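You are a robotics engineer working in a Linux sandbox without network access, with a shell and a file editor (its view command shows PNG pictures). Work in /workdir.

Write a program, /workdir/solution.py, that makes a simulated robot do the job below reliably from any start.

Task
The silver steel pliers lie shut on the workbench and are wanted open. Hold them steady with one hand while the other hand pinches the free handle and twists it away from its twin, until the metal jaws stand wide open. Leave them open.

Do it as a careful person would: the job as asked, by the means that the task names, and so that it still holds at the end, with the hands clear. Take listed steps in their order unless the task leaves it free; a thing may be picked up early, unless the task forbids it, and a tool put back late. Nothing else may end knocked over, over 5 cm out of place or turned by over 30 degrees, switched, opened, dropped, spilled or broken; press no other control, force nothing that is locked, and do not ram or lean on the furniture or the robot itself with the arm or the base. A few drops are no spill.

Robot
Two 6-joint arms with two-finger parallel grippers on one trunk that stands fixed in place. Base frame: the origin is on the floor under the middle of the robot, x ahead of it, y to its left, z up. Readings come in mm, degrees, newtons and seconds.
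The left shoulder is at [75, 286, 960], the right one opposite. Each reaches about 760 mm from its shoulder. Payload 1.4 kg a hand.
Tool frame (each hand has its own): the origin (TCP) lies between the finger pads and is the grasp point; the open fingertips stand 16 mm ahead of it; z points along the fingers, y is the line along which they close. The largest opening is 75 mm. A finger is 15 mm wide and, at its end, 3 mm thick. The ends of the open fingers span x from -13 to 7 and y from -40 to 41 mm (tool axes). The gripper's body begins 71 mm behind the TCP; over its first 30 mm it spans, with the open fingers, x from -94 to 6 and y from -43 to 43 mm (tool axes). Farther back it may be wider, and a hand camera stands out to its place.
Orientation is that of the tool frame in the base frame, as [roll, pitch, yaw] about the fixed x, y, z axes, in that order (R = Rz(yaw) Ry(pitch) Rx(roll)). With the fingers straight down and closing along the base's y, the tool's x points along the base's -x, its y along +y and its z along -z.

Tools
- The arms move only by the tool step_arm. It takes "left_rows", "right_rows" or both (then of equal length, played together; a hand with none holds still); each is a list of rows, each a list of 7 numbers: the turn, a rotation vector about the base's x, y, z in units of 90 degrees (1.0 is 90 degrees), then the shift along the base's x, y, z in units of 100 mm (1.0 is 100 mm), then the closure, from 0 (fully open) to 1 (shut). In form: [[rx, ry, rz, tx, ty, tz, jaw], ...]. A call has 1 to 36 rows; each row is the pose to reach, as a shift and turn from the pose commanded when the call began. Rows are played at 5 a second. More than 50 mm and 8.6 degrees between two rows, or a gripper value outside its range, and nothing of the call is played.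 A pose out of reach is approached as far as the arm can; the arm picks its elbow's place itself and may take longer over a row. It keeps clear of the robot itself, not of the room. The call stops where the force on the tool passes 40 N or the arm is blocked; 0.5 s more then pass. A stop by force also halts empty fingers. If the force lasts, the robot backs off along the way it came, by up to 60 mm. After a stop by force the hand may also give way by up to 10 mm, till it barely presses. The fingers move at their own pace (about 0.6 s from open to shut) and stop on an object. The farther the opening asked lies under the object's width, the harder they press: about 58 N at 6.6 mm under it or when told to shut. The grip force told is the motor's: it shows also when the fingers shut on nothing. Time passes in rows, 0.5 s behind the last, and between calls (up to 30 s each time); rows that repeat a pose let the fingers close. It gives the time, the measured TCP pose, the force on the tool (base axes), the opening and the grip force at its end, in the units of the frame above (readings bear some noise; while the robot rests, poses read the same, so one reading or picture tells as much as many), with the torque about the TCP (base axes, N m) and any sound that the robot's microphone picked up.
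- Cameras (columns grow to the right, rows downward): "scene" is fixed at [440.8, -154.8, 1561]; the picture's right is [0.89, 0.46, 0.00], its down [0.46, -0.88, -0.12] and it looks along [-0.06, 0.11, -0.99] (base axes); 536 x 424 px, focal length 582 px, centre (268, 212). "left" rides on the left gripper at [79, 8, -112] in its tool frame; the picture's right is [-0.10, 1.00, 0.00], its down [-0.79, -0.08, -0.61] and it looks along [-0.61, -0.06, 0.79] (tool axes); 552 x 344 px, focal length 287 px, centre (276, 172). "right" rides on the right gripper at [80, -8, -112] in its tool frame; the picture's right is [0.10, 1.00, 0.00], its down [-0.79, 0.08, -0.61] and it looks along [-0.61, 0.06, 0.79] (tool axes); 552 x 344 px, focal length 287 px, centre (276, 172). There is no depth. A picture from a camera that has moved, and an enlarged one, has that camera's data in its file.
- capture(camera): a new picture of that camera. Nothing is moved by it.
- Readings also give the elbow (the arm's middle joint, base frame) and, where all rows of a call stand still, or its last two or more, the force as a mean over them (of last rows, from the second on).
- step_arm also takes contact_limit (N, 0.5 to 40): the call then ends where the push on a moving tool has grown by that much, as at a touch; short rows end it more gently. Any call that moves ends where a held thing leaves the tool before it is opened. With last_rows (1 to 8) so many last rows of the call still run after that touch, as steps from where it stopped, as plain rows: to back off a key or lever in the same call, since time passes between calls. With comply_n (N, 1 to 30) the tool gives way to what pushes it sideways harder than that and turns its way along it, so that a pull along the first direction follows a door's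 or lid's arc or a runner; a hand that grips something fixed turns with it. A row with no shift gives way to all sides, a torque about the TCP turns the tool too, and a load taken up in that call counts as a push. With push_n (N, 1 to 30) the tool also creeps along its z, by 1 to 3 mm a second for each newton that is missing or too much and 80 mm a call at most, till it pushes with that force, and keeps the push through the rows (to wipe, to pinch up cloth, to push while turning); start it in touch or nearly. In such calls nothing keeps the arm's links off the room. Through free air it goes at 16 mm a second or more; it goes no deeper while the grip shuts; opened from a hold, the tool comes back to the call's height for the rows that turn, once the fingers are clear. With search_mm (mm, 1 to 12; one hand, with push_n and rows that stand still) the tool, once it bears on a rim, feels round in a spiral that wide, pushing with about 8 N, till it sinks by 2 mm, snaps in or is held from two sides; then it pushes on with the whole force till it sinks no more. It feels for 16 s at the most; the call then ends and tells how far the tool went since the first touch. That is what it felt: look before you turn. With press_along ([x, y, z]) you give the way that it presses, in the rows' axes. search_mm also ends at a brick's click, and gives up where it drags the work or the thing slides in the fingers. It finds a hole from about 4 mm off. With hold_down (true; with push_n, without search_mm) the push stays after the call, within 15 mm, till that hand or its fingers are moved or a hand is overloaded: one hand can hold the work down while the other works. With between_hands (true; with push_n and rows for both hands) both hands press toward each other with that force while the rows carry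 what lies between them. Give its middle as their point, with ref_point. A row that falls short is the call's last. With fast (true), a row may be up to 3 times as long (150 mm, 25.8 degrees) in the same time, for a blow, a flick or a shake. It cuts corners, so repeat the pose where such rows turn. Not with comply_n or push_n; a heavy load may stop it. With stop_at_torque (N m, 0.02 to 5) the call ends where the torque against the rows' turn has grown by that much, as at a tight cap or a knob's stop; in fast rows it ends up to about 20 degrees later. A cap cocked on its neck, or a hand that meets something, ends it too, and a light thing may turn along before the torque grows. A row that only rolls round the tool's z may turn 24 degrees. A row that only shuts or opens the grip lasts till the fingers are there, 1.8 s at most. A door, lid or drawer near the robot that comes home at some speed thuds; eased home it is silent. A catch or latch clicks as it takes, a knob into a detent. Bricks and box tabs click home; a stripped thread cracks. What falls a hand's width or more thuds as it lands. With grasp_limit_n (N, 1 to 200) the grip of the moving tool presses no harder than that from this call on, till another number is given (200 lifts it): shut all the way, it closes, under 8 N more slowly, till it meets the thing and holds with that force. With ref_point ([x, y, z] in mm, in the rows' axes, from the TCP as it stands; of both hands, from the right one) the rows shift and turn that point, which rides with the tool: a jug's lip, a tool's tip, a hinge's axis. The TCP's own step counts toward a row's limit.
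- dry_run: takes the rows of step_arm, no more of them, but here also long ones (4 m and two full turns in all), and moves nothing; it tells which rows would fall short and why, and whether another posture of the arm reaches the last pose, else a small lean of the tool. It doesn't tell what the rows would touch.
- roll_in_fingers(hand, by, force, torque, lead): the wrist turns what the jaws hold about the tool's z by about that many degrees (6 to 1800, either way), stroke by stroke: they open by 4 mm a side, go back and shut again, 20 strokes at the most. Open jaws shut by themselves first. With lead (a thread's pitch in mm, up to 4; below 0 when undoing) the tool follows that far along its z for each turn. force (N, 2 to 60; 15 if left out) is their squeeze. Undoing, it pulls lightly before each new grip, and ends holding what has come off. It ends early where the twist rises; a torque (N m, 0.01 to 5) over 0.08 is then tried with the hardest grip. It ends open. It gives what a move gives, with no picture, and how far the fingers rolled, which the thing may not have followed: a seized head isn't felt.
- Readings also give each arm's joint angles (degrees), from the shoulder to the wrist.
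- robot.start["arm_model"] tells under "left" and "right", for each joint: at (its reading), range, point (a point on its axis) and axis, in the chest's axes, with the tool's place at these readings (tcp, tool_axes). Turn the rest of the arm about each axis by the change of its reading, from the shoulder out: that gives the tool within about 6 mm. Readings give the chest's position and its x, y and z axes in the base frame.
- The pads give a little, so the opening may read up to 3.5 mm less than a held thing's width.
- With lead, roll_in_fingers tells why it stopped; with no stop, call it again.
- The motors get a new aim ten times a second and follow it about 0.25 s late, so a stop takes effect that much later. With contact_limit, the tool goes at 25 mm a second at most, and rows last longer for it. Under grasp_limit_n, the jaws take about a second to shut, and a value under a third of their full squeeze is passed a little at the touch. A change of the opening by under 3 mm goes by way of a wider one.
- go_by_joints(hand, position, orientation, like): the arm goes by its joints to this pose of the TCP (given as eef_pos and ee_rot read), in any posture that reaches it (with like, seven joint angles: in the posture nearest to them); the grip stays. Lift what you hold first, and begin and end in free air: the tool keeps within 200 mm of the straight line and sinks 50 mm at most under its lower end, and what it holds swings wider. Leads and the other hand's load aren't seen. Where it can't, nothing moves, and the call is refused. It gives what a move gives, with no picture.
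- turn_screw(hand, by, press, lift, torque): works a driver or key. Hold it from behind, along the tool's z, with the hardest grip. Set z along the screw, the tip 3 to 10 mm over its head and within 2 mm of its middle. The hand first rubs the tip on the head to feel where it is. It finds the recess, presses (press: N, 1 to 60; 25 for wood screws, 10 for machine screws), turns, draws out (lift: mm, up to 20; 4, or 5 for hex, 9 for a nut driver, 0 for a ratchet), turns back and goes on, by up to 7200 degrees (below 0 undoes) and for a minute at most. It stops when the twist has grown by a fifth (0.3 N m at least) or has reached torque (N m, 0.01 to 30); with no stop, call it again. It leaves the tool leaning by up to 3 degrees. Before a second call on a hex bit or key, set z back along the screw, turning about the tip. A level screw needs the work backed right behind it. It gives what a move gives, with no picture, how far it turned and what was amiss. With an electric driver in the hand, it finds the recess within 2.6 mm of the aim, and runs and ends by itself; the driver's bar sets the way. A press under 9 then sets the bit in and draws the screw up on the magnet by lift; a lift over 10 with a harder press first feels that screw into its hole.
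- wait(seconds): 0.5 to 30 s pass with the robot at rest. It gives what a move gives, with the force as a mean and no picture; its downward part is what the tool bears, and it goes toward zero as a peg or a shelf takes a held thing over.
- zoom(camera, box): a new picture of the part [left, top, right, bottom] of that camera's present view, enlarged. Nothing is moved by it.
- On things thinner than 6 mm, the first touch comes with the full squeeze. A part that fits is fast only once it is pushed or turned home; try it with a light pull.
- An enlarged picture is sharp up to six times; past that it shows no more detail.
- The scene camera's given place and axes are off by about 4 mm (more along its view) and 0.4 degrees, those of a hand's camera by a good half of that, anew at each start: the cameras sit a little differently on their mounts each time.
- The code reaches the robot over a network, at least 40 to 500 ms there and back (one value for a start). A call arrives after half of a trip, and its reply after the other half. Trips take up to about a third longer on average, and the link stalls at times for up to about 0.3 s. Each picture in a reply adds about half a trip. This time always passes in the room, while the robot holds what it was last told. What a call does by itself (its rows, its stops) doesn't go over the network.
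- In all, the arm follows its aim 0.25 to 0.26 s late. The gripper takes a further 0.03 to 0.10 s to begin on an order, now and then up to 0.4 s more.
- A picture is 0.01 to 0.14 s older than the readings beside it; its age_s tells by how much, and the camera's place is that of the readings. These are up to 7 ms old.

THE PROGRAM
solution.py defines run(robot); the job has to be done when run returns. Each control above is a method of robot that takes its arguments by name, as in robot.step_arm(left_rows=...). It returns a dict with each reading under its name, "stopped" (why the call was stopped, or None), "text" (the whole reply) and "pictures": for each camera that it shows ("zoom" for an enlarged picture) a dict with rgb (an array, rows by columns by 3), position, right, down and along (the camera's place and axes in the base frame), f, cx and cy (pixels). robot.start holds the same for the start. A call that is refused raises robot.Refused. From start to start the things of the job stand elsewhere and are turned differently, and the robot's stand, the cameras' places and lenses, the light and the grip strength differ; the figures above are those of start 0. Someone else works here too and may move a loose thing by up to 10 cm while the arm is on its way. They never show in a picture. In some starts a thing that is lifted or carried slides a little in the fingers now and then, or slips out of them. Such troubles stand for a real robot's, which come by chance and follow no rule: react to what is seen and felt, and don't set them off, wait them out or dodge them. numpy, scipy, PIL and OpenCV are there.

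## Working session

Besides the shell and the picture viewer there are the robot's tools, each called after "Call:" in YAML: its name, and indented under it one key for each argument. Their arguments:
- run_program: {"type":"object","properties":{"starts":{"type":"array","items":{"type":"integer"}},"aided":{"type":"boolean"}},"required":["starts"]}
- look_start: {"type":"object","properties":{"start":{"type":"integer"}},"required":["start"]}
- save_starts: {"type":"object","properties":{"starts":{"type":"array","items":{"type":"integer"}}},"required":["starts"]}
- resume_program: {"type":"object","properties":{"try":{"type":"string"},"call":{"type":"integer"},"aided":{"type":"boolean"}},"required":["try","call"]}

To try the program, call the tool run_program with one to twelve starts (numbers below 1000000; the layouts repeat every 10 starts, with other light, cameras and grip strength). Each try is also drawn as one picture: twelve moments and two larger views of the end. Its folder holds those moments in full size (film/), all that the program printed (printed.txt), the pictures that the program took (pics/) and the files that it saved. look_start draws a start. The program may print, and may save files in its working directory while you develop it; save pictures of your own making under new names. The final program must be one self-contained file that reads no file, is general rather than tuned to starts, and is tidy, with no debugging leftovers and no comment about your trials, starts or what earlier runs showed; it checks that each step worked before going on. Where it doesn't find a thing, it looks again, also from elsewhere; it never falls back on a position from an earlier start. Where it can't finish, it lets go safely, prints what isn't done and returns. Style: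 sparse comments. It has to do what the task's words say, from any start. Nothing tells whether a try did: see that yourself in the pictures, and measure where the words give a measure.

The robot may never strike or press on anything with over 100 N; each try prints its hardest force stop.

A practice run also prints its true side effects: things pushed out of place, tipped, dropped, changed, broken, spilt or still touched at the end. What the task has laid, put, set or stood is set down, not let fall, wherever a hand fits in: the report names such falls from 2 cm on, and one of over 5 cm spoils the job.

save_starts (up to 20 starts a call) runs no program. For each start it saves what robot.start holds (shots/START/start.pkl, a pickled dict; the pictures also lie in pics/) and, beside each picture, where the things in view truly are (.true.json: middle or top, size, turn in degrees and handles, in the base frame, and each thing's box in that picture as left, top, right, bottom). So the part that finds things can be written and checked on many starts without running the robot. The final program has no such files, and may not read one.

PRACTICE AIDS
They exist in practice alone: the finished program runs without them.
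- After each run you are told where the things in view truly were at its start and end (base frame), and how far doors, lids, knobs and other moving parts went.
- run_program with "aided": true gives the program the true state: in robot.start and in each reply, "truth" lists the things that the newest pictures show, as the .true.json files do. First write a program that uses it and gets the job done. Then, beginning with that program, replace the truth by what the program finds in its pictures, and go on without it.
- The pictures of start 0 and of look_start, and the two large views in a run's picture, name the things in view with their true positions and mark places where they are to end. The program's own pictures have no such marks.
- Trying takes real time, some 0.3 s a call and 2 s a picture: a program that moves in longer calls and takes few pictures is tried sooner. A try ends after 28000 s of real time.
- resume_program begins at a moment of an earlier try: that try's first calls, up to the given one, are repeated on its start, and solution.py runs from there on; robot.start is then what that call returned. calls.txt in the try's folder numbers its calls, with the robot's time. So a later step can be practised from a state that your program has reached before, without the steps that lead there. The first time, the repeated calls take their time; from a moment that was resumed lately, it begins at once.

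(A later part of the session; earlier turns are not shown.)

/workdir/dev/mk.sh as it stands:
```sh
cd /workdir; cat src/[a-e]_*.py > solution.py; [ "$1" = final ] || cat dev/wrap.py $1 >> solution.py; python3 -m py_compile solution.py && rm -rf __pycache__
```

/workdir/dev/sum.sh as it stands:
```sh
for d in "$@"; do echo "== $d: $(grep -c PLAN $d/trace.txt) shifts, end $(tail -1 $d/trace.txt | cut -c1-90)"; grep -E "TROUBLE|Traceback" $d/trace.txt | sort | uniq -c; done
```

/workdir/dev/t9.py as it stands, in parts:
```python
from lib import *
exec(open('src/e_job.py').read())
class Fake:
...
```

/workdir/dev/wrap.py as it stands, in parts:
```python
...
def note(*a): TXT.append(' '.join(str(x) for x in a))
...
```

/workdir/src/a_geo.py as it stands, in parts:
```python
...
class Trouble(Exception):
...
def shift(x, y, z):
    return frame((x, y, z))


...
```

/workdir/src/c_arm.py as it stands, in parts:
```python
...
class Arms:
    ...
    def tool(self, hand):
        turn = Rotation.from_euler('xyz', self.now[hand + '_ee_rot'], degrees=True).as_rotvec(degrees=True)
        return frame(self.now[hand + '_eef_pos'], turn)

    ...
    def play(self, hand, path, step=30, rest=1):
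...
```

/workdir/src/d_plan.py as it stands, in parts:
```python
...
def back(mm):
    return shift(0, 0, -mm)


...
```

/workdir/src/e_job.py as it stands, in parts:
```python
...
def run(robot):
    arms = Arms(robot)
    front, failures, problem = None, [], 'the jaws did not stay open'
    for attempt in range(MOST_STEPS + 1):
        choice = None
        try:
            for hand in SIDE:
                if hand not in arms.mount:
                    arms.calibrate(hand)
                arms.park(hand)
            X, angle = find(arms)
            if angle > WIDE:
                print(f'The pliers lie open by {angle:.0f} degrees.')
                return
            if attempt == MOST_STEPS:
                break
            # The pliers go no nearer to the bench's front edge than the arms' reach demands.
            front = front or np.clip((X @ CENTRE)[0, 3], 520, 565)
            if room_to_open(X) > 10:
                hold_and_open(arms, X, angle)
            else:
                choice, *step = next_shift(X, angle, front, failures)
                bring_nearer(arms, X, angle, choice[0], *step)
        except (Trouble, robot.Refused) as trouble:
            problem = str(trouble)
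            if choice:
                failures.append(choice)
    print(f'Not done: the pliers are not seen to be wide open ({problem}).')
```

```bash
cd /workdir && cat > dev/fault2.py <<'EOF'

# ---- injected faults
N={}
def count(k): N[k]=N.get(k,0)+1; return N[k]
_approach=approach
def approach(arms,hand,X,angle,G):
    X=_approach(arms,hand,X,angle,G)
    puller=arms.gap['left']==0 and hand=='right'
    if puller:
        n=count('puller')
        if n==1:
            note('FAULT puller out of reach'); arms.play(hand,[arms.aim[hand]@back(80)]); arms.play(hand,[shift(260,-60,60)@arms.aim[hand]])
        if n==2:
            note('FAULT holder adrift'); arms.aim['left']=arms.tool('left'); arms.adrift.add('left'); raise Trouble('pretend stop')
    elif count('pinch')==1:
        note('FAULT into bench'); arms.play(hand,[shift(0,0,-130)@arms.aim[hand]],8)
        note('no stop',arms.now[hand+'_ft_force'])
    return X
EOF
sh dev/mk.sh dev/fault2.py
```

```text
(no output)
```

Call:
run_program:
  starts: [7,8]
  aided: true

```text
start 7: the program ran to its end; ended at 301 s after 150 calls; force stops 1, the hardest at 40 N; side effects: none; picture: runs/017_start7/film.png
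truly, at the start (base frame, mm): steel pliers middle [522.0, 47.0, 724.0], turned 100.0 degrees; pliers handle middle [528.0, 36.0, 725.0], turned to 0.0 degrees (shut 0.0, open 36.0); extension cord middle [532.0, 332.0, 673.0]; orange tester screwdriver middle [730.0, 51.0, 726.0], turned -12.0 degrees
truly, at the end (base frame, mm): steel pliers middle [540.0, 33.0, 724.0], turned -9.0 degrees; pliers handle middle [511.0, 24.0, 725.0], turned to 34.7 degrees (shut 0.0, open 36.0); extension cord middle [532.0, 332.0, 673.0]
truly, parts that move: pliers handle turns from 0 (shut) to 36 (open) degrees: 0 at the start, -0.2 to 36 on the way, 34.7 at the end; right box flap turns from 0 (shut) to 212 (open) degrees: 212 at the start, 212 to 212 on the way, 212 at the end
The pliers lie open by 34 degrees.

start 8: the program ran to its end; ended at 242 s after 149 calls; force stops 1, the hardest at 41 N; side effects: none; picture: runs/017_start8/film.png
truly, at the start (base frame, mm): steel pliers middle [493.0, 167.0, 724.0], turned 0.0 degrees; pliers handle middle [482.0, 163.0, 725.0], turned to 0.0 degrees (shut 0.0, open 36.0); extension cord middle [482.0, 332.0, 673.0]; plug cover middle [683.0, 270.0, 731.0], turned 48.0 degrees; lead plug middle [683.0, 270.0, 724.0], turned 48.0 degrees; insulating tape roll middle [664.0, 471.0, 814.0], turned -70.0 degrees; three-way socket block middle [687.0, 173.0, 730.0], turned -171.0 degrees; black screwdriver middle [616.0, 520.0, 814.0], turned 95.0 degrees
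truly, at the end (base frame, mm): steel pliers middle [524.0, 19.0, 724.0], turned -8.0 degrees; pliers handle middle [494.0, 10.0, 725.0], turned to 36.0 degrees (shut 0.0, open 36.0); extension cord middle [482.0, 332.0, 673.0]
truly, parts that move: pliers handle turns from 0 (shut) to 36 (open) degrees: 0 at the start, 0 to 36 on the way, 36 at the end; right box flap turns from 0 (shut) to 212 (open) degrees: 212 at the start, 212 to 212 on the way, 212 at the end
The pliers lie open by 36 degrees.
```

```bash
cd /workdir && for d in runs/017_start*; do echo == $d; grep -E "FAULT|TROUBLE|PLAN|survey|Error|no stop" $d/trace.txt | cut -c1-170; done; grep -A8 "pretend" runs/017_start7/trace.txt | cut -c1-210
```

```text
== runs/017_start7
9 survey scene #1 good 215/217 ang -0.1 at [525.8  27.9 720.1] -117 room -144
PLAN ('right', np.int64(54)) [525.8 -45. ] 134 slant [0. 0. 0.] lean 42.0 room 17.0 20.0
FAULT into bench
TROUBLE the right hand was stopped: stopped in row 12 (right hand): the force on the tool passed its limit at 40 N (the readings are from after the stop); the commanded p
40 survey scene #6 good 216/217 ang 1.6 at [528.3  27.7 720.1] -119 room -145
PLAN ('left', np.int64(30)) [525.8  15. ] 134 slant [-0. -0. -8.] lean 42.0 room 18.0 26.0
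86 survey scene #11 good 216/217 ang 0.5 at [529.7  18.1 720. ] 135 room 23
FAULT puller out of reach
TROUBLE the right hand was stopped: out of reach
153 survey scene #20 good 215/217 ang 1.2 at [530.1  21.6 720. ] 135 room 23
FAULT holder adrift
TROUBLE pretend stop
222 survey scene #29 good 216/217 ang 1.7 at [535.   20.6 720. ] 134 room 22
297 survey scene #39 good 214/217 ang 34.4 at [532.8  22.4 720. ] 134 room 23
== runs/017_start8
7 survey scene #1 good 216/217 ang 0.1 at [489.5 157.  720. ] 143 room 4
PLAN ('left', np.int64(44)) [520.  45.] 134 slant [0. 0. 0.] lean 27.0 room 61.0 24.0
FAULT into bench
TROUBLE the left hand was stopped: stopped in row 13 (left hand): the force on the tool passed its limit at 41 N (the readings are from after the stop); the commanded pos
33 survey scene #6 good 216/217 ang 0.1 at [489.5 157.  720. ] 143 room 4
PLAN ('left', np.int64(55)) [520.  15.] 134 slant [0. 0. 0.] lean 35.0 room 73.0 29.0
64 survey scene #11 good 216/217 ang 0.3 at [516.5  11.5 720. ] 134 room 28
FAULT puller out of reach
TROUBLE the right hand was stopped: out of reach
119 survey scene #20 good 215/217 ang 1.4 at [514.   13.8 719.9] 134 room 28
FAULT holder adrift
TROUBLE pretend stop
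173 survey scene #29 good 216/217 ang 1.9 at [522.    7.8 720. ] 134 room 29
240 survey scene #39 good 212/217 ang 36.0 at [519.5   9.1 720. ] 134 room 29
TROUBLE pretend stop
197 fingers right lag [-0.9 -2.  -8.6] F [4.6, 1.0, -1.9] w 24.4 z 765 TRUE [537.0, 34.0, 739.0] yaw -9.0 tilt 10 z [727.0, 751.0] open 2.2
199 glide right err [-5.3 -0.6 -1.2] [-0.2  0.7  0.1] lag [-4.7  0.9 -8.7] F [-4.8, -1.0, -1.1] w 24.4 z 786 TRUE [537.0, 34.0, 739.0] yaw -9.0 tilt 10 z [727.0, 751.0] open 2.2
205 withdraw right lag [ 3.6  0.6 -1.4] F [4.5, 0.8, 1.0] w 24.4 z 999 TRUE [537.0, 34.0, 739.0] yaw -9.0 tilt 10 z [727.0, 751.0] open 2.2
207 glide left err [0.6 0.3 7.6] [-0.8 -0.9 -0.1] lag [ 3.2  0.  14.5] F [-4.5, 3.7, -0.3] w 7.4 z 765 TRUE [540.0, 32.0, 743.0] yaw -8.0 tilt 4 z [735.0, 752.0] open 2.1
209 glide left err [ 2.4 -0.8  3. ] [-0.1 -0.7 -0.3] lag [ 5.2 -0.6 18.7] F [-0.5, 0.6, 1.2] w 7.4 z 749 TRUE [543.0, 31.0, 727.0] yaw -9.0 tilt 4 z [719.0, 735.0] open 2.1
211 fingers left lag [ 6.3 -1.6 19.5] F [1.0, -0.5, 0.9] w 24.4 z 749 TRUE [543.0, 31.0, 724.0] yaw -9.0 tilt 0 z [720.0, 728.0] open 1.9
214 glide left err [ 7.2 -2.1 14.1] [-1.  -1.5 -0.1] lag [ 4.8 -2.3  7.3] F [5.4, -3.8, -2.4] w 24.4 z 785 TRUE [543.0, 31.0, 724.0] yaw -9.0 tilt 0 z [720.0, 728.0] open 1.9
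222 withdraw left lag [ 0.4 -2.1  1.6] F [2.6, -0.7, 2.2] w 24.4 z 1002 TRUE [543.0, 31.0, 724.0] yaw -9.0 tilt 0 z [720.0, 728.0] open 1.9
```

```bash
cd /workdir && python3 - <<'EOF'
s=open('src/e_job.py').read()
s=s.replace("""            problem = str(trouble)
            if choice:
""","""            print(f'A step failed: {trouble}.')
            if choice:
""")
s=s.replace("""    front, failures, problem = None, [], 'the jaws did not stay open'
""","""    front, failures = None, []
""")
s=s.replace("""print(f'Not done: the pliers are not seen to be wide open ({problem}).')""","""print('Not done: the pliers are not seen to be wide open.')""")
open('src/e_job.py','w').write(s)
EOF
sh dev/mk.sh; cp -r src keep/src_v3; tail -32 src/e_job.py
```

```text
    finally:
        withdraw(arms, 'left', floor)


def run(robot):
    arms = Arms(robot)
    front, failures = None, []
    for attempt in range(MOST_STEPS + 1):
        choice = None
        try:
            for hand in SIDE:
                if hand not in arms.mount:
                    arms.calibrate(hand)
                arms.park(hand)
            X, angle = find(arms)
            if angle > WIDE:
                print(f'The pliers lie open by {angle:.0f} degrees.')
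                return
            if attempt == MOST_STEPS:
                break
            # The pliers go no nearer to the bench's front edge than the arms' reach demands.
            front = front or np.clip((X @ CENTRE)[0, 3], 520, 565)
            if room_to_open(X) > 10:
                hold_and_open(arms, X, angle)
            else:
                choice, *step = next_shift(X, angle, front, failures)
                bring_nearer(arms, X, angle, choice[0], *step)
        except (Trouble, robot.Refused) as trouble:
            print(f'A step failed: {trouble}.')
            if choice:
                failures.append(choice)
    print('Not done: the pliers are not seen to be wide open.')
```

Call:
run_program:
  starts: [2310,4721,9132,15543,27954,30365,48776,61187,73598,85009,91411,97815]

```text
start 2310: the program ran to its end; ended at 115 s after 65 calls; force stops 0; side effects: none; picture: runs/018_start2310/film.png
truly, at the start (base frame, mm): steel pliers middle [516.0, -96.0, 724.0], turned -81.0 degrees; pliers handle middle [509.0, -85.0, 725.0], turned to 0.0 degrees (shut 0.0, open 36.0); extension cord middle [482.0, 282.0, 673.0]; three-way socket block middle [687.0, 123.0, 730.0], turned -171.0 degrees; orange tester screwdriver middle [680.0, 1.0, 726.0], turned -12.0 degrees; white plug middle [722.0, -21.0, 740.0], turned 161.0 degrees
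truly, at the end (base frame, mm): steel pliers middle [516.0, -50.0, 724.0], turned -12.0 degrees; pliers handle middle [487.0, -57.0, 725.0], turned to 36.0 degrees (shut 0.0, open 36.0); extension cord middle [482.0, 282.0, 673.0]
truly, parts that move: pliers handle turns from 0 (shut) to 36 (open) degrees: 0 at the start, -0.7 to 36 on the way, 36 at the end; right box flap turns from 0 (shut) to 212 (open) degrees: 212 at the start, 212 to 212 on the way, 212 at the end
The pliers lie open by 36 degrees.

start 4721: the program ran to its end; ended at 168 s after 101 calls; force stops 0; side effects: none; picture: runs/018_start4721/film.png
truly, at the start (base frame, mm): steel pliers middle [630.0, 94.0, 724.0], turned 157.0 degrees; pliers handle middle [642.0, 94.0, 725.0], turned to 0.0 degrees (shut 0.0, open 36.0); extension cord middle [582.0, 282.0, 673.0]; black screwdriver middle [716.0, 470.0, 814.0], turned 95.0 degrees; insulating tape roll middle [764.0, 421.0, 814.0], turned -70.0 degrees; plug cover middle [783.0, 220.0, 731.0], turned 48.0 degrees; lead plug middle [783.0, 220.0, 724.0], turned 48.0 degrees; glass cup middle [816.0, 389.0, 839.0], turned -90.0 degrees; three-way socket block middle [786.0, 124.0, 730.0], turned -171.0 degrees; white plug middle [837.0, 220.0, 761.0], turned 172.0 degrees
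truly, at the end (base frame, mm): steel pliers middle [574.0, 25.0, 724.0], turned -9.0 degrees; pliers handle middle [545.0, 17.0, 725.0], turned to 35.9 degrees (shut 0.0, open 36.0)
truly, parts that move: pliers handle turns from 0 (shut) to 36 (open) degrees: 0 at the start, -1 to 36 on the way, 35.9 at the end
The pliers lie open by 36 degrees.

start 9132: the program ran to its end; ended at 139 s after 84 calls; force stops 0; side effects: none; picture: runs/018_start9132/film.png
truly, at the start (base frame, mm): steel pliers middle [552.0, -163.0, 724.0], turned 93.0 degrees; pliers handle middle [557.0, -174.0, 725.0], turned to 0.0 degrees (shut 0.0, open 36.0); extension cord middle [482.0, 232.0, 673.0]
truly, at the end (base frame, mm): steel pliers middle [556.0, 7.0, 724.0], turned -10.0 degrees; pliers handle middle [527.0, -1.0, 725.0], turned to 36.0 degrees (shut 0.0, open 36.0); extension cord middle [482.0, 232.0, 673.0]
truly, parts that move: pliers handle turns from 0 (shut) to 36 (open) degrees: 0 at the start, -0.1 to 36 on the way, 36 at the end; right box flap turns from 0 (shut) to 212 (open) degrees: 212 at the start, 212 to 212 on the way, 212 at the end
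The pliers lie open by 36 degrees.

start 15543: the program ran to its end; ended at 106 s after 65 calls; force stops 0; side effects: none; picture: runs/018_start15543/film.png
truly, at the start (base frame, mm): steel pliers middle [523.0, 70.0, 724.0], turned 76.0 degrees; pliers handle middle [525.0, 58.0, 725.0], turned to 0.0 degrees (shut 0.0, open 36.0); extension cord middle [532.0, 282.0, 673.0]
truly, at the end (base frame, mm): steel pliers middle [527.0, 39.0, 724.0], turned -7.0 degrees; pliers handle middle [498.0, 30.0, 725.0], turned to 36.0 degrees (shut 0.0, open 36.0); extension cord middle [532.0, 282.0, 673.0]
truly, parts that move: pliers handle turns from 0 (shut) to 36 (open) degrees: 0 at the start, -0.7 to 36 on the way, 36 at the end
The pliers lie open by 36 degrees.

start 27954: the program ran to its end; ended at 134 s after 81 calls; force stops 0; side effects: none; picture: runs/018_start27954/film.png
truly, at the start (base frame, mm): steel pliers middle [540.0, -80.0, 724.0], turned -107.0 degrees; pliers handle middle [538.0, -68.0, 725.0], turned to 0.0 degrees (shut 0.0, open 36.0); orange tester screwdriver middle [730.0, 1.0, 726.0], turned -12.0 degrees
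truly, at the end (base frame, mm): steel pliers middle [549.0, 1.0, 724.0], turned -14.0 degrees; pliers handle middle [519.0, -4.0, 725.0], turned to 36.0 degrees (shut 0.0, open 36.0); extension cord middle [532.0, 282.0, 673.0]
truly, parts that move: pliers handle turns from 0 (shut) to 36 (open) degrees: 0 at the start, -1 to 36 on the way, 36 at the end; right box flap turns from 0 (shut) to 212 (open) degrees: 212 at the start, 212 to 212 on the way, 212 at the end
The pliers lie open by 36 degrees.

start 30365: the program ran to its end; ended at 166 s after 98 calls; force stops 0; side effects: none; picture: runs/018_start30365/film.png
truly, at the start (base frame, mm): steel pliers middle [580.0, -168.0, 724.0], turned -150.0 degrees; pliers handle middle [587.0, -158.0, 725.0], turned to 0.0 degrees (shut 0.0, open 36.0); extension cord middle [532.0, 232.0, 673.0]; orange tester screwdriver middle [730.0, -49.0, 726.0], turned -12.0 degrees; three-way socket block middle [737.0, 73.0, 730.0], turned -171.0 degrees
truly, at the end (base frame, mm): steel pliers middle [565.0, 9.0, 724.0], turned -15.0 degrees; pliers handle middle [534.0, 3.0, 725.0], turned to 36.0 degrees (shut 0.0, open 36.0); extension cord middle [532.0, 232.0, 673.0]
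truly, parts that move: pliers handle turns from 0 (shut) to 36 (open) degrees: 0 at the start, -0.9 to 36 on the way, 36 at the end; right box flap turns from 0 (shut) to 212 (open) degrees: 212 at the start, 212 to 212 on the way, 212 at the end; left box flap turns from 0 (shut) to 204 (open) degrees: 204 at the start, 204 to 204 on the way, 204 at the end
The pliers lie open by 36 degrees.

start 48776: the program ran to its end; ended at 104 s after 64 calls; force stops 0; side effects: none; picture: runs/018_start48776/film.png
truly, at the start (base frame, mm): steel pliers middle [473.0, -10.0, 724.0], turned -71.0 degrees; pliers handle middle [465.0, -1.0, 725.0], turned to 0.0 degrees (shut 0.0, open 36.0); extension cord middle [482.0, 232.0, 673.0]; orange tester screwdriver middle [680.0, -49.0, 726.0], turned -12.0 degrees; white plug middle [722.0, -71.0, 740.0], turned 161.0 degrees; white plug middle [728.0, -109.0, 733.0], turned -151.0 degrees; white plug middle [747.0, -150.0, 737.0], turned 85.0 degrees
truly, at the end (base frame, mm): steel pliers middle [521.0, 8.0, 724.0], turned -9.0 degrees; pliers handle middle [492.0, -1.0, 725.0], turned to 35.9 degrees (shut 0.0, open 36.0); extension cord middle [482.0, 232.0, 673.0]
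truly, parts that move: pliers handle turns from 0 (shut) to 36 (open) degrees: 0 at the start, -0.6 to 36 on the way, 35.9 at the end; right box flap turns from 0 (shut) to 212 (open) degrees: 212 at the start, 212 to 212 on the way, 212 at the end
The pliers lie open by 35 degrees.

start 61187: the program ran to its end; ended at 130 s after 65 calls; force stops 0; side effects: none; picture: runs/018_start61187/film.png
truly, at the start (base frame, mm): steel pliers middle [522.0, 47.0, 724.0], turned 100.0 degrees; pliers handle middle [528.0, 36.0, 725.0], turned to 0.0 degrees (shut 0.0, open 36.0); extension cord middle [532.0, 332.0, 673.0]
truly, at the end (base frame, mm): steel pliers middle [531.0, 28.0, 724.0], turned -11.0 degrees; pliers handle middle [502.0, 21.0, 725.0], turned to 36.0 degrees (shut 0.0, open 36.0); extension cord middle [532.0, 332.0, 673.0]
truly, parts that move: pliers handle turns from 0 (shut) to 36 (open) degrees: 0 at the start, -1 to 36 on the way, 36 at the end; right box flap turns from 0 (shut) to 212 (open) degrees: 212 at the start, 212 to 212 on the way, 212 at the end
The pliers lie open by 36 degrees.

start 73598: the program ran to its end; ended at 107 s after 62 calls; force stops 0; side effects: none; picture: runs/018_start73598/film.png
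truly, at the start (base frame, mm): steel pliers middle [493.0, 167.0, 724.0], turned 0.0 degrees; pliers handle middle [482.0, 163.0, 725.0], turned to 0.0 degrees (shut 0.0, open 36.0); extension cord middle [482.0, 332.0, 673.0]; black screwdriver middle [616.0, 520.0, 814.0], turned 95.0 degrees; insulating tape roll middle [664.0, 471.0, 814.0], turned -70.0 degrees; glass cup middle [716.0, 439.0, 839.0], turned -90.0 degrees; plug cover middle [683.0, 270.0, 731.0], turned 48.0 degrees; lead plug middle [683.0, 270.0, 724.0], turned 48.0 degrees; white plug middle [737.0, 270.0, 761.0], turned 172.0 degrees; three-way socket block middle [687.0, 173.0, 730.0], turned -171.0 degrees; white plug middle [759.0, 298.0, 746.0], turned 135.0 degrees; white plug middle [739.0, 226.0, 746.0], turned 1.0 degrees; white plug middle [783.0, 291.0, 760.0], turned 100.0 degrees; left box flap middle [797.0, 349.0, 790.0], turned to 204.0 degrees (shut 0.0, open 204.0); white plug middle [763.0, 241.0, 750.0], turned -5.0 degrees; white plug middle [741.0, 197.0, 756.0], turned -161.0 degrees
truly, at the end (base frame, mm): steel pliers middle [527.0, 10.0, 724.0], turned -8.0 degrees; pliers handle middle [498.0, 1.0, 725.0], turned to 36.0 degrees (shut 0.0, open 36.0); extension cord middle [482.0, 332.0, 673.0]
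truly, parts that move: pliers handle turns from 0 (shut) to 36 (open) degrees: 0 at the start, -0.4 to 36 on the way, 36 at the end; left box flap turns from 0 (shut) to 204 (open) degrees: 204 at the start, 204 to 204 on the way, 204 at the end; right box flap turns from 0 (shut) to 212 (open) degrees: 212 at the start, 212 to 212 on the way, 212 at the end
The pliers lie open by 35 degrees.

start 85009: the program ran to its end; ended at 146 s after 77 calls; force stops 0; side effects: none; picture: runs/018_start85009/film.png
truly, at the start (base frame, mm): steel pliers middle [615.0, -120.0, 724.0], turned -115.0 degrees; pliers handle middle [616.0, -108.0, 725.0], turned to 0.0 degrees (shut 0.0, open 36.0)
truly, at the end (base frame, mm): steel pliers middle [565.0, 14.0, 724.0], turned -11.0 degrees; pliers handle middle [535.0, 6.0, 725.0], turned to 35.8 degrees (shut 0.0, open 36.0)
truly, parts that move: pliers handle turns from 0 (shut) to 36 (open) degrees: 0 at the start, -1 to 35.9 on the way, 35.8 at the end; right box flap turns from 0 (shut) to 212 (open) degrees: 212 at the start, 212 to 212 on the way, 212 at the end
The pliers lie open by 36 degrees.

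start 91411: the program ran to its end; ended at 193 s after 97 calls; force stops 0; side effects: none; picture: runs/018_start91411/film.png
truly, at the start (base frame, mm): steel pliers middle [630.0, 94.0, 724.0], turned 157.0 degrees; pliers handle middle [642.0, 94.0, 725.0], turned to 0.0 degrees (shut 0.0, open 36.0); orange tester screwdriver middle [780.0, 1.0, 726.0], turned -12.0 degrees
truly, at the end (base frame, mm): steel pliers middle [575.0, 14.0, 724.0], turned -15.0 degrees; pliers handle middle [544.0, 9.0, 725.0], turned to 36.0 degrees (shut 0.0, open 36.0)
truly, parts that move: pliers handle turns from 0 (shut) to 36 (open) degrees: 0 at the start, -1 to 36 on the way, 36 at the end
The pliers lie open by 36 degrees.

start 97815: the program ran to its end; ended at 135 s after 78 calls; force stops 0; side effects: none; picture: runs/018_start97815/film.png
truly, at the start (base frame, mm): steel pliers middle [580.0, -168.0, 724.0], turned -150.0 degrees; pliers handle middle [587.0, -158.0, 725.0], turned to 0.0 degrees (shut 0.0, open 36.0); extension cord middle [532.0, 232.0, 673.0]
truly, at the end (base frame, mm): steel pliers middle [572.0, 20.0, 724.0], turned -15.0 degrees; pliers handle middle [542.0, 14.0, 725.0], turned to 36.0 degrees (shut 0.0, open 36.0); extension cord middle [532.0, 232.0, 673.0]
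truly, parts that move: pliers handle turns from 0 (shut) to 36 (open) degrees: 0 at the start, 0 to 36 on the way, 36 at the end; right box flap turns from 0 (shut) to 212 (open) degrees: 212 at the start, 212 to 212 on the way, 212 at the end
The pliers lie open by 36 degrees.
```

```bash
cd /workdir && sh dev/sum.sh runs/018_start*; for d in runs/018_start*; do grep look $d/trace.txt | awk '{split($6,a,"/"); r=a[1]/a[2]; if(m==""||r<m){m=r;l=$0}} END{print substr(l,1,100)}'; done; grep -E "PLAN|survey|carry|look" runs/018_start30365/trace.txt | cut -c1-125 | head -22
```

```text
== runs/018_start15543: 1 shifts, end 104 survey scene #16 good 212/217 ang 35.6 at [511.   37.3 720.1] 135 room 27
== runs/018_start2310: 1 shifts, end 112 survey scene #16 good 215/217 ang 35.8 at [511.3 -50.4 720. ] 131 room 29
== runs/018_start27954: 2 shifts, end 132 survey scene #22 good 216/217 ang 36.2 at [544.9   2.9 720. ] 129 room 25
== runs/018_start30365: 3 shifts, end 163 survey scene #26 good 216/217 ang 36.1 at [558.7  14.9 720.1] 127 room 23
== runs/018_start4721: 3 shifts, end 166 survey scene #26 good 212/217 ang 35.6 at [559.8  22.7 720.1] 134 room 10
== runs/018_start48776: 1 shifts, end 102 survey scene #17 good 207/217 ang 35.3 at [511.8   5.9 720. ] 133 room 28
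== runs/018_start61187: 1 shifts, end 127 survey scene #18 good 214/217 ang 35.7 at [525.9  21.2 720. ] 132 room 25
== runs/018_start73598: 1 shifts, end 104 survey scene #16 good 205/217 ang 35.2 at [515.9  16.2 720. ] 135 room 28
== runs/018_start85009: 2 shifts, end 144 survey scene #21 good 215/217 ang 35.6 at [550.5  14.6 720. ] 132 room 19
== runs/018_start9132: 2 shifts, end 138 survey scene #22 good 216/217 ang 36.0 at [551.2  18.2 720. ] 133 room 17
== runs/018_start91411: 3 shifts, end 190 survey scene #26 good 213/217 ang 35.9 at [558.9  20.6 720. ] 128 room 21
== runs/018_start97815: 2 shifts, end 133 survey scene #21 good 215/217 ang 35.9 at [560.9  17.6 720. ] 128 room 21
79 look left #14 good 116/148 ang 35.3 d [-0.7  2.2  0.6] w [-0.9  1.7  0. ] tip [-60.5 -16.7   2.7]
86 look left #14 good 125/148 ang 35.0 d [-0.9  1.3  0.3] w [-1.2  1.8 -0.5] tip [-60.3 -16.7   3.3]
107 look left #20 good 116/148 ang 35.1 d [-0.2  0.9  0.3] w [ 0.3  0.5 -0.6] tip [-59.  -16.3   3. 
138 look left #24 good 119/149 ang 34.6 d [-1.4  1.5  1. ] w [-0.4  0.3 -1.2] tip [-60.9 -16.9   2.2
130 look right #23 good 127/149 ang 4.4 d [-1.1 -2.   1.6] w [ 0.5 -0.6 -0.3] tip [-85.9  25.7   9.3
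62 look right #11 good 175/214 ang 2.3 d [ 3.1  6.  10.7] w [ 1.4 -1.3  0.2] tip [-126.   104.3   74
81 look right #11 good 151/201 ang 6.0 d [-6.6  7.2 -4.1] w [ 0.9  9.3 -1.2] tip [-117.6  118.8   77
78 look left #14 good 127/150 ang 35.4 d [-0.1  0.4 -0.5] w [-0.4  1.4 -0.1] tip [-59.1 -15.8   4.1]
105 look right #16 good 171/208 ang 2.6 d [ 7.1  3.9 11.1] w [ 3.2 -1.1  0.7] tip [-117.1  106.2   7
112 look left #20 good 122/150 ang 35.1 d [-0.9  1.4  0.4] w [-0.1  0.7 -0.6] tip [-60.8 -16.4   3.1
163 look left #24 good 115/149 ang 35.2 d [-0.6  1.7 -0.4] w [ 0.2  0.4 -0.1] tip [-60.3 -16.9   2.5
107 look left #19 good 124/151 ang 35.2 d [-1.3  0.7 -0.2] w [-0.8  1.4 -0.8] tip [-60.7 -17.2   3.3
8 survey scene #1 good 216/217 ang 0.1 at [ 588.8 -159.3  720. ] -7 room -152
PLAN ('right', np.int64(36)) [565.  60.] 86 slant [0. 0. 0.] lean 42.0 room 55.0 14.0
14 look right #2 good 177/183 ang -0.2 d [-4.8 -3.8 -0.9] w [ 1.4  0.9 -2.4] tip [-140.5   28.4   99.7]
17 look right #3 good 196/203 ang -0.3 d [ 1.5 -0.5  0.2] w [ 0.2 -0.5  0.2] tip [-86.3  20.1  43.3]
20 look right #4 good 173/189 ang -0.3 d [0.8 0.6 0.9] w [ 0.1 -0.1  0.1] tip [-65.   15.4  19.8]
30 carry right lag [-1.5 -5.4 -1.2] F [-5.0, -2.3, -0.2] w 7.0 z 739 
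40 survey scene #6 good 216/217 ang -0.7 at [565.9  61.6 720.1] 82 room -39
PLAN ('left', np.int64(54)) [565.  15.] 128 slant [ 0. -0.  8.] lean 42.0 room 18.0 23.0
47 look left #7 good 205/206 ang -0.9 d [-2.7 -8.7  1.4] w [-0.  -0.1  0.3] tip [30.9 24.5 99.7]
49 look left #8 good 197/197 ang -1.0 d [-1.2 -0.1  1.3] w [-0.4 -0.1 -0.1] tip [-34.8  18.3  40.7]
52 look left #9 good 184/184 ang -1.0 d [0.9 2.6 0.2] w [0.1 0.2 0.3] tip [-58.8  14.9  19.1]
60 carry left lag [-3.5  4.2 -1.9] F [-3.9, 2.9, 0.8] w 6.8 z 742 
71 survey scene #11 good 217/217 ang 3.4 at [563.4  15.2 720.1] 136 room 5
PLAN ('left', np.int64(6)) [565.  15.] 128 slant [0. 0. 0.] lean 42.0 room 27.0 24.0
78 look left #12 good 196/196 ang 3.1 d [-1.5 -9.4  1.7] w [-0.2 -0.2  0.3] tip [ 43.9 -18.4  99.1]
80 look left #13 good 212/216 ang 3.1 d [-1.4 -0.7  1.8] w [-0.4 -0.1 -0. ] tip [-22.1 -10.2  39.7]
82 look left #14 good 206/208 ang 3.0 d [-0.6  0.7  0.2] w [-0.   0.1  0. ] tip [-45.2 -13.5  18.4]
88 carry left lag [-2.3 -0.7  1. ] F [-5.7, 2.5, 1.4] w 7.5 z 745 
100 survey scene #16 good 216/217 ang 3.6 at [558.5  14.1 720.1] 128 room 22
106 look left #17 good 195/195 ang 3.4 d [-2.  -8.7  2.4] w [-0.1 -0.   0.3] tip [ 35.3 -20.7 100.6]
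109 look left #18 good 217/217 ang 3.4 d [-1.4 -0.7  1. ] w [-0.3 -0.2  0.1] tip [-22.8 -16.3  42.1]
110 look left #19 good 199/200 ang 3.3 d [-0.   0.2  0.3] w [ 0.1 -0.2 -0. ] tip [-42.9 -14.   18.3]
```

```bash
cd /workdir && python3 - <<'EOF'
import pickle,glob,numpy as np
np.set_printoptions(precision=0,suppress=True)
S=[pickle.load(open(f,'rb')) for f in glob.glob('shots/*/start.pkl')]
for h in('left','right'):
    P=np.array([s[h+'_eef_pos'] for s in S]); print(h,len(S),P.min(0),P.max(0))
print('min gap',min(np.linalg.norm(np.subtract(s['left_eef_pos'],s['right_eef_pos'])) for s in S), 'chest z',{round(s['chest position'][2]) for s in S})
EOF
sh dev/mk.sh final; python3 -m pyflakes solution.py 2>&1 | head; awk 'length>120{print FNR": "length}' solution.py; grep -n "#" solution.py | cut -c1-150; wc -l solution.py
```

```text
left 20 [263.  17. 886.] [420. 347. 988.]
right 20 [ 256. -379.  915.] [ 373.  -38. 1011.]
min gap 215.19749069169 chest z {960}
python3.13: No module named pyflakes
92: 125
106: 121
158: 121
218: 122
245: 131
293: 130
450: 126
455: 125
11:FULL = 36.0  # degrees that the hinge allows
14:PLAY = np.array([0.2, 0.8, 0.25, 0.3, 0.3, 0.25])  # degrees by which friction holds each joint back
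22:# Poses are 4 x 4 matrices in mm; angles are in degrees.
109:# The pliers' frame: origin under the pivot, x toward the jaws, the free handle on the +y side.
208:        x = np.zeros(8)  # the last is by how many pixels glare and blur widen the steel
244:# A finger's outline as its hand's camera sees it, in the tool frame, with y taken from the pad.
277:        self.adrift = set()  # hands whose commanded pose is only known roughly
372:GAP = 24  # the fingers' opening around a handle
396:# The holder raises the handles a little, so that the puller can lean far out and keep clear of it.
400:# The free half comes down last, lest the bench drag it shut.
614:            # The pliers go no nearer to the bench's front edge than the arms' reach demands.
625 solution.py
```

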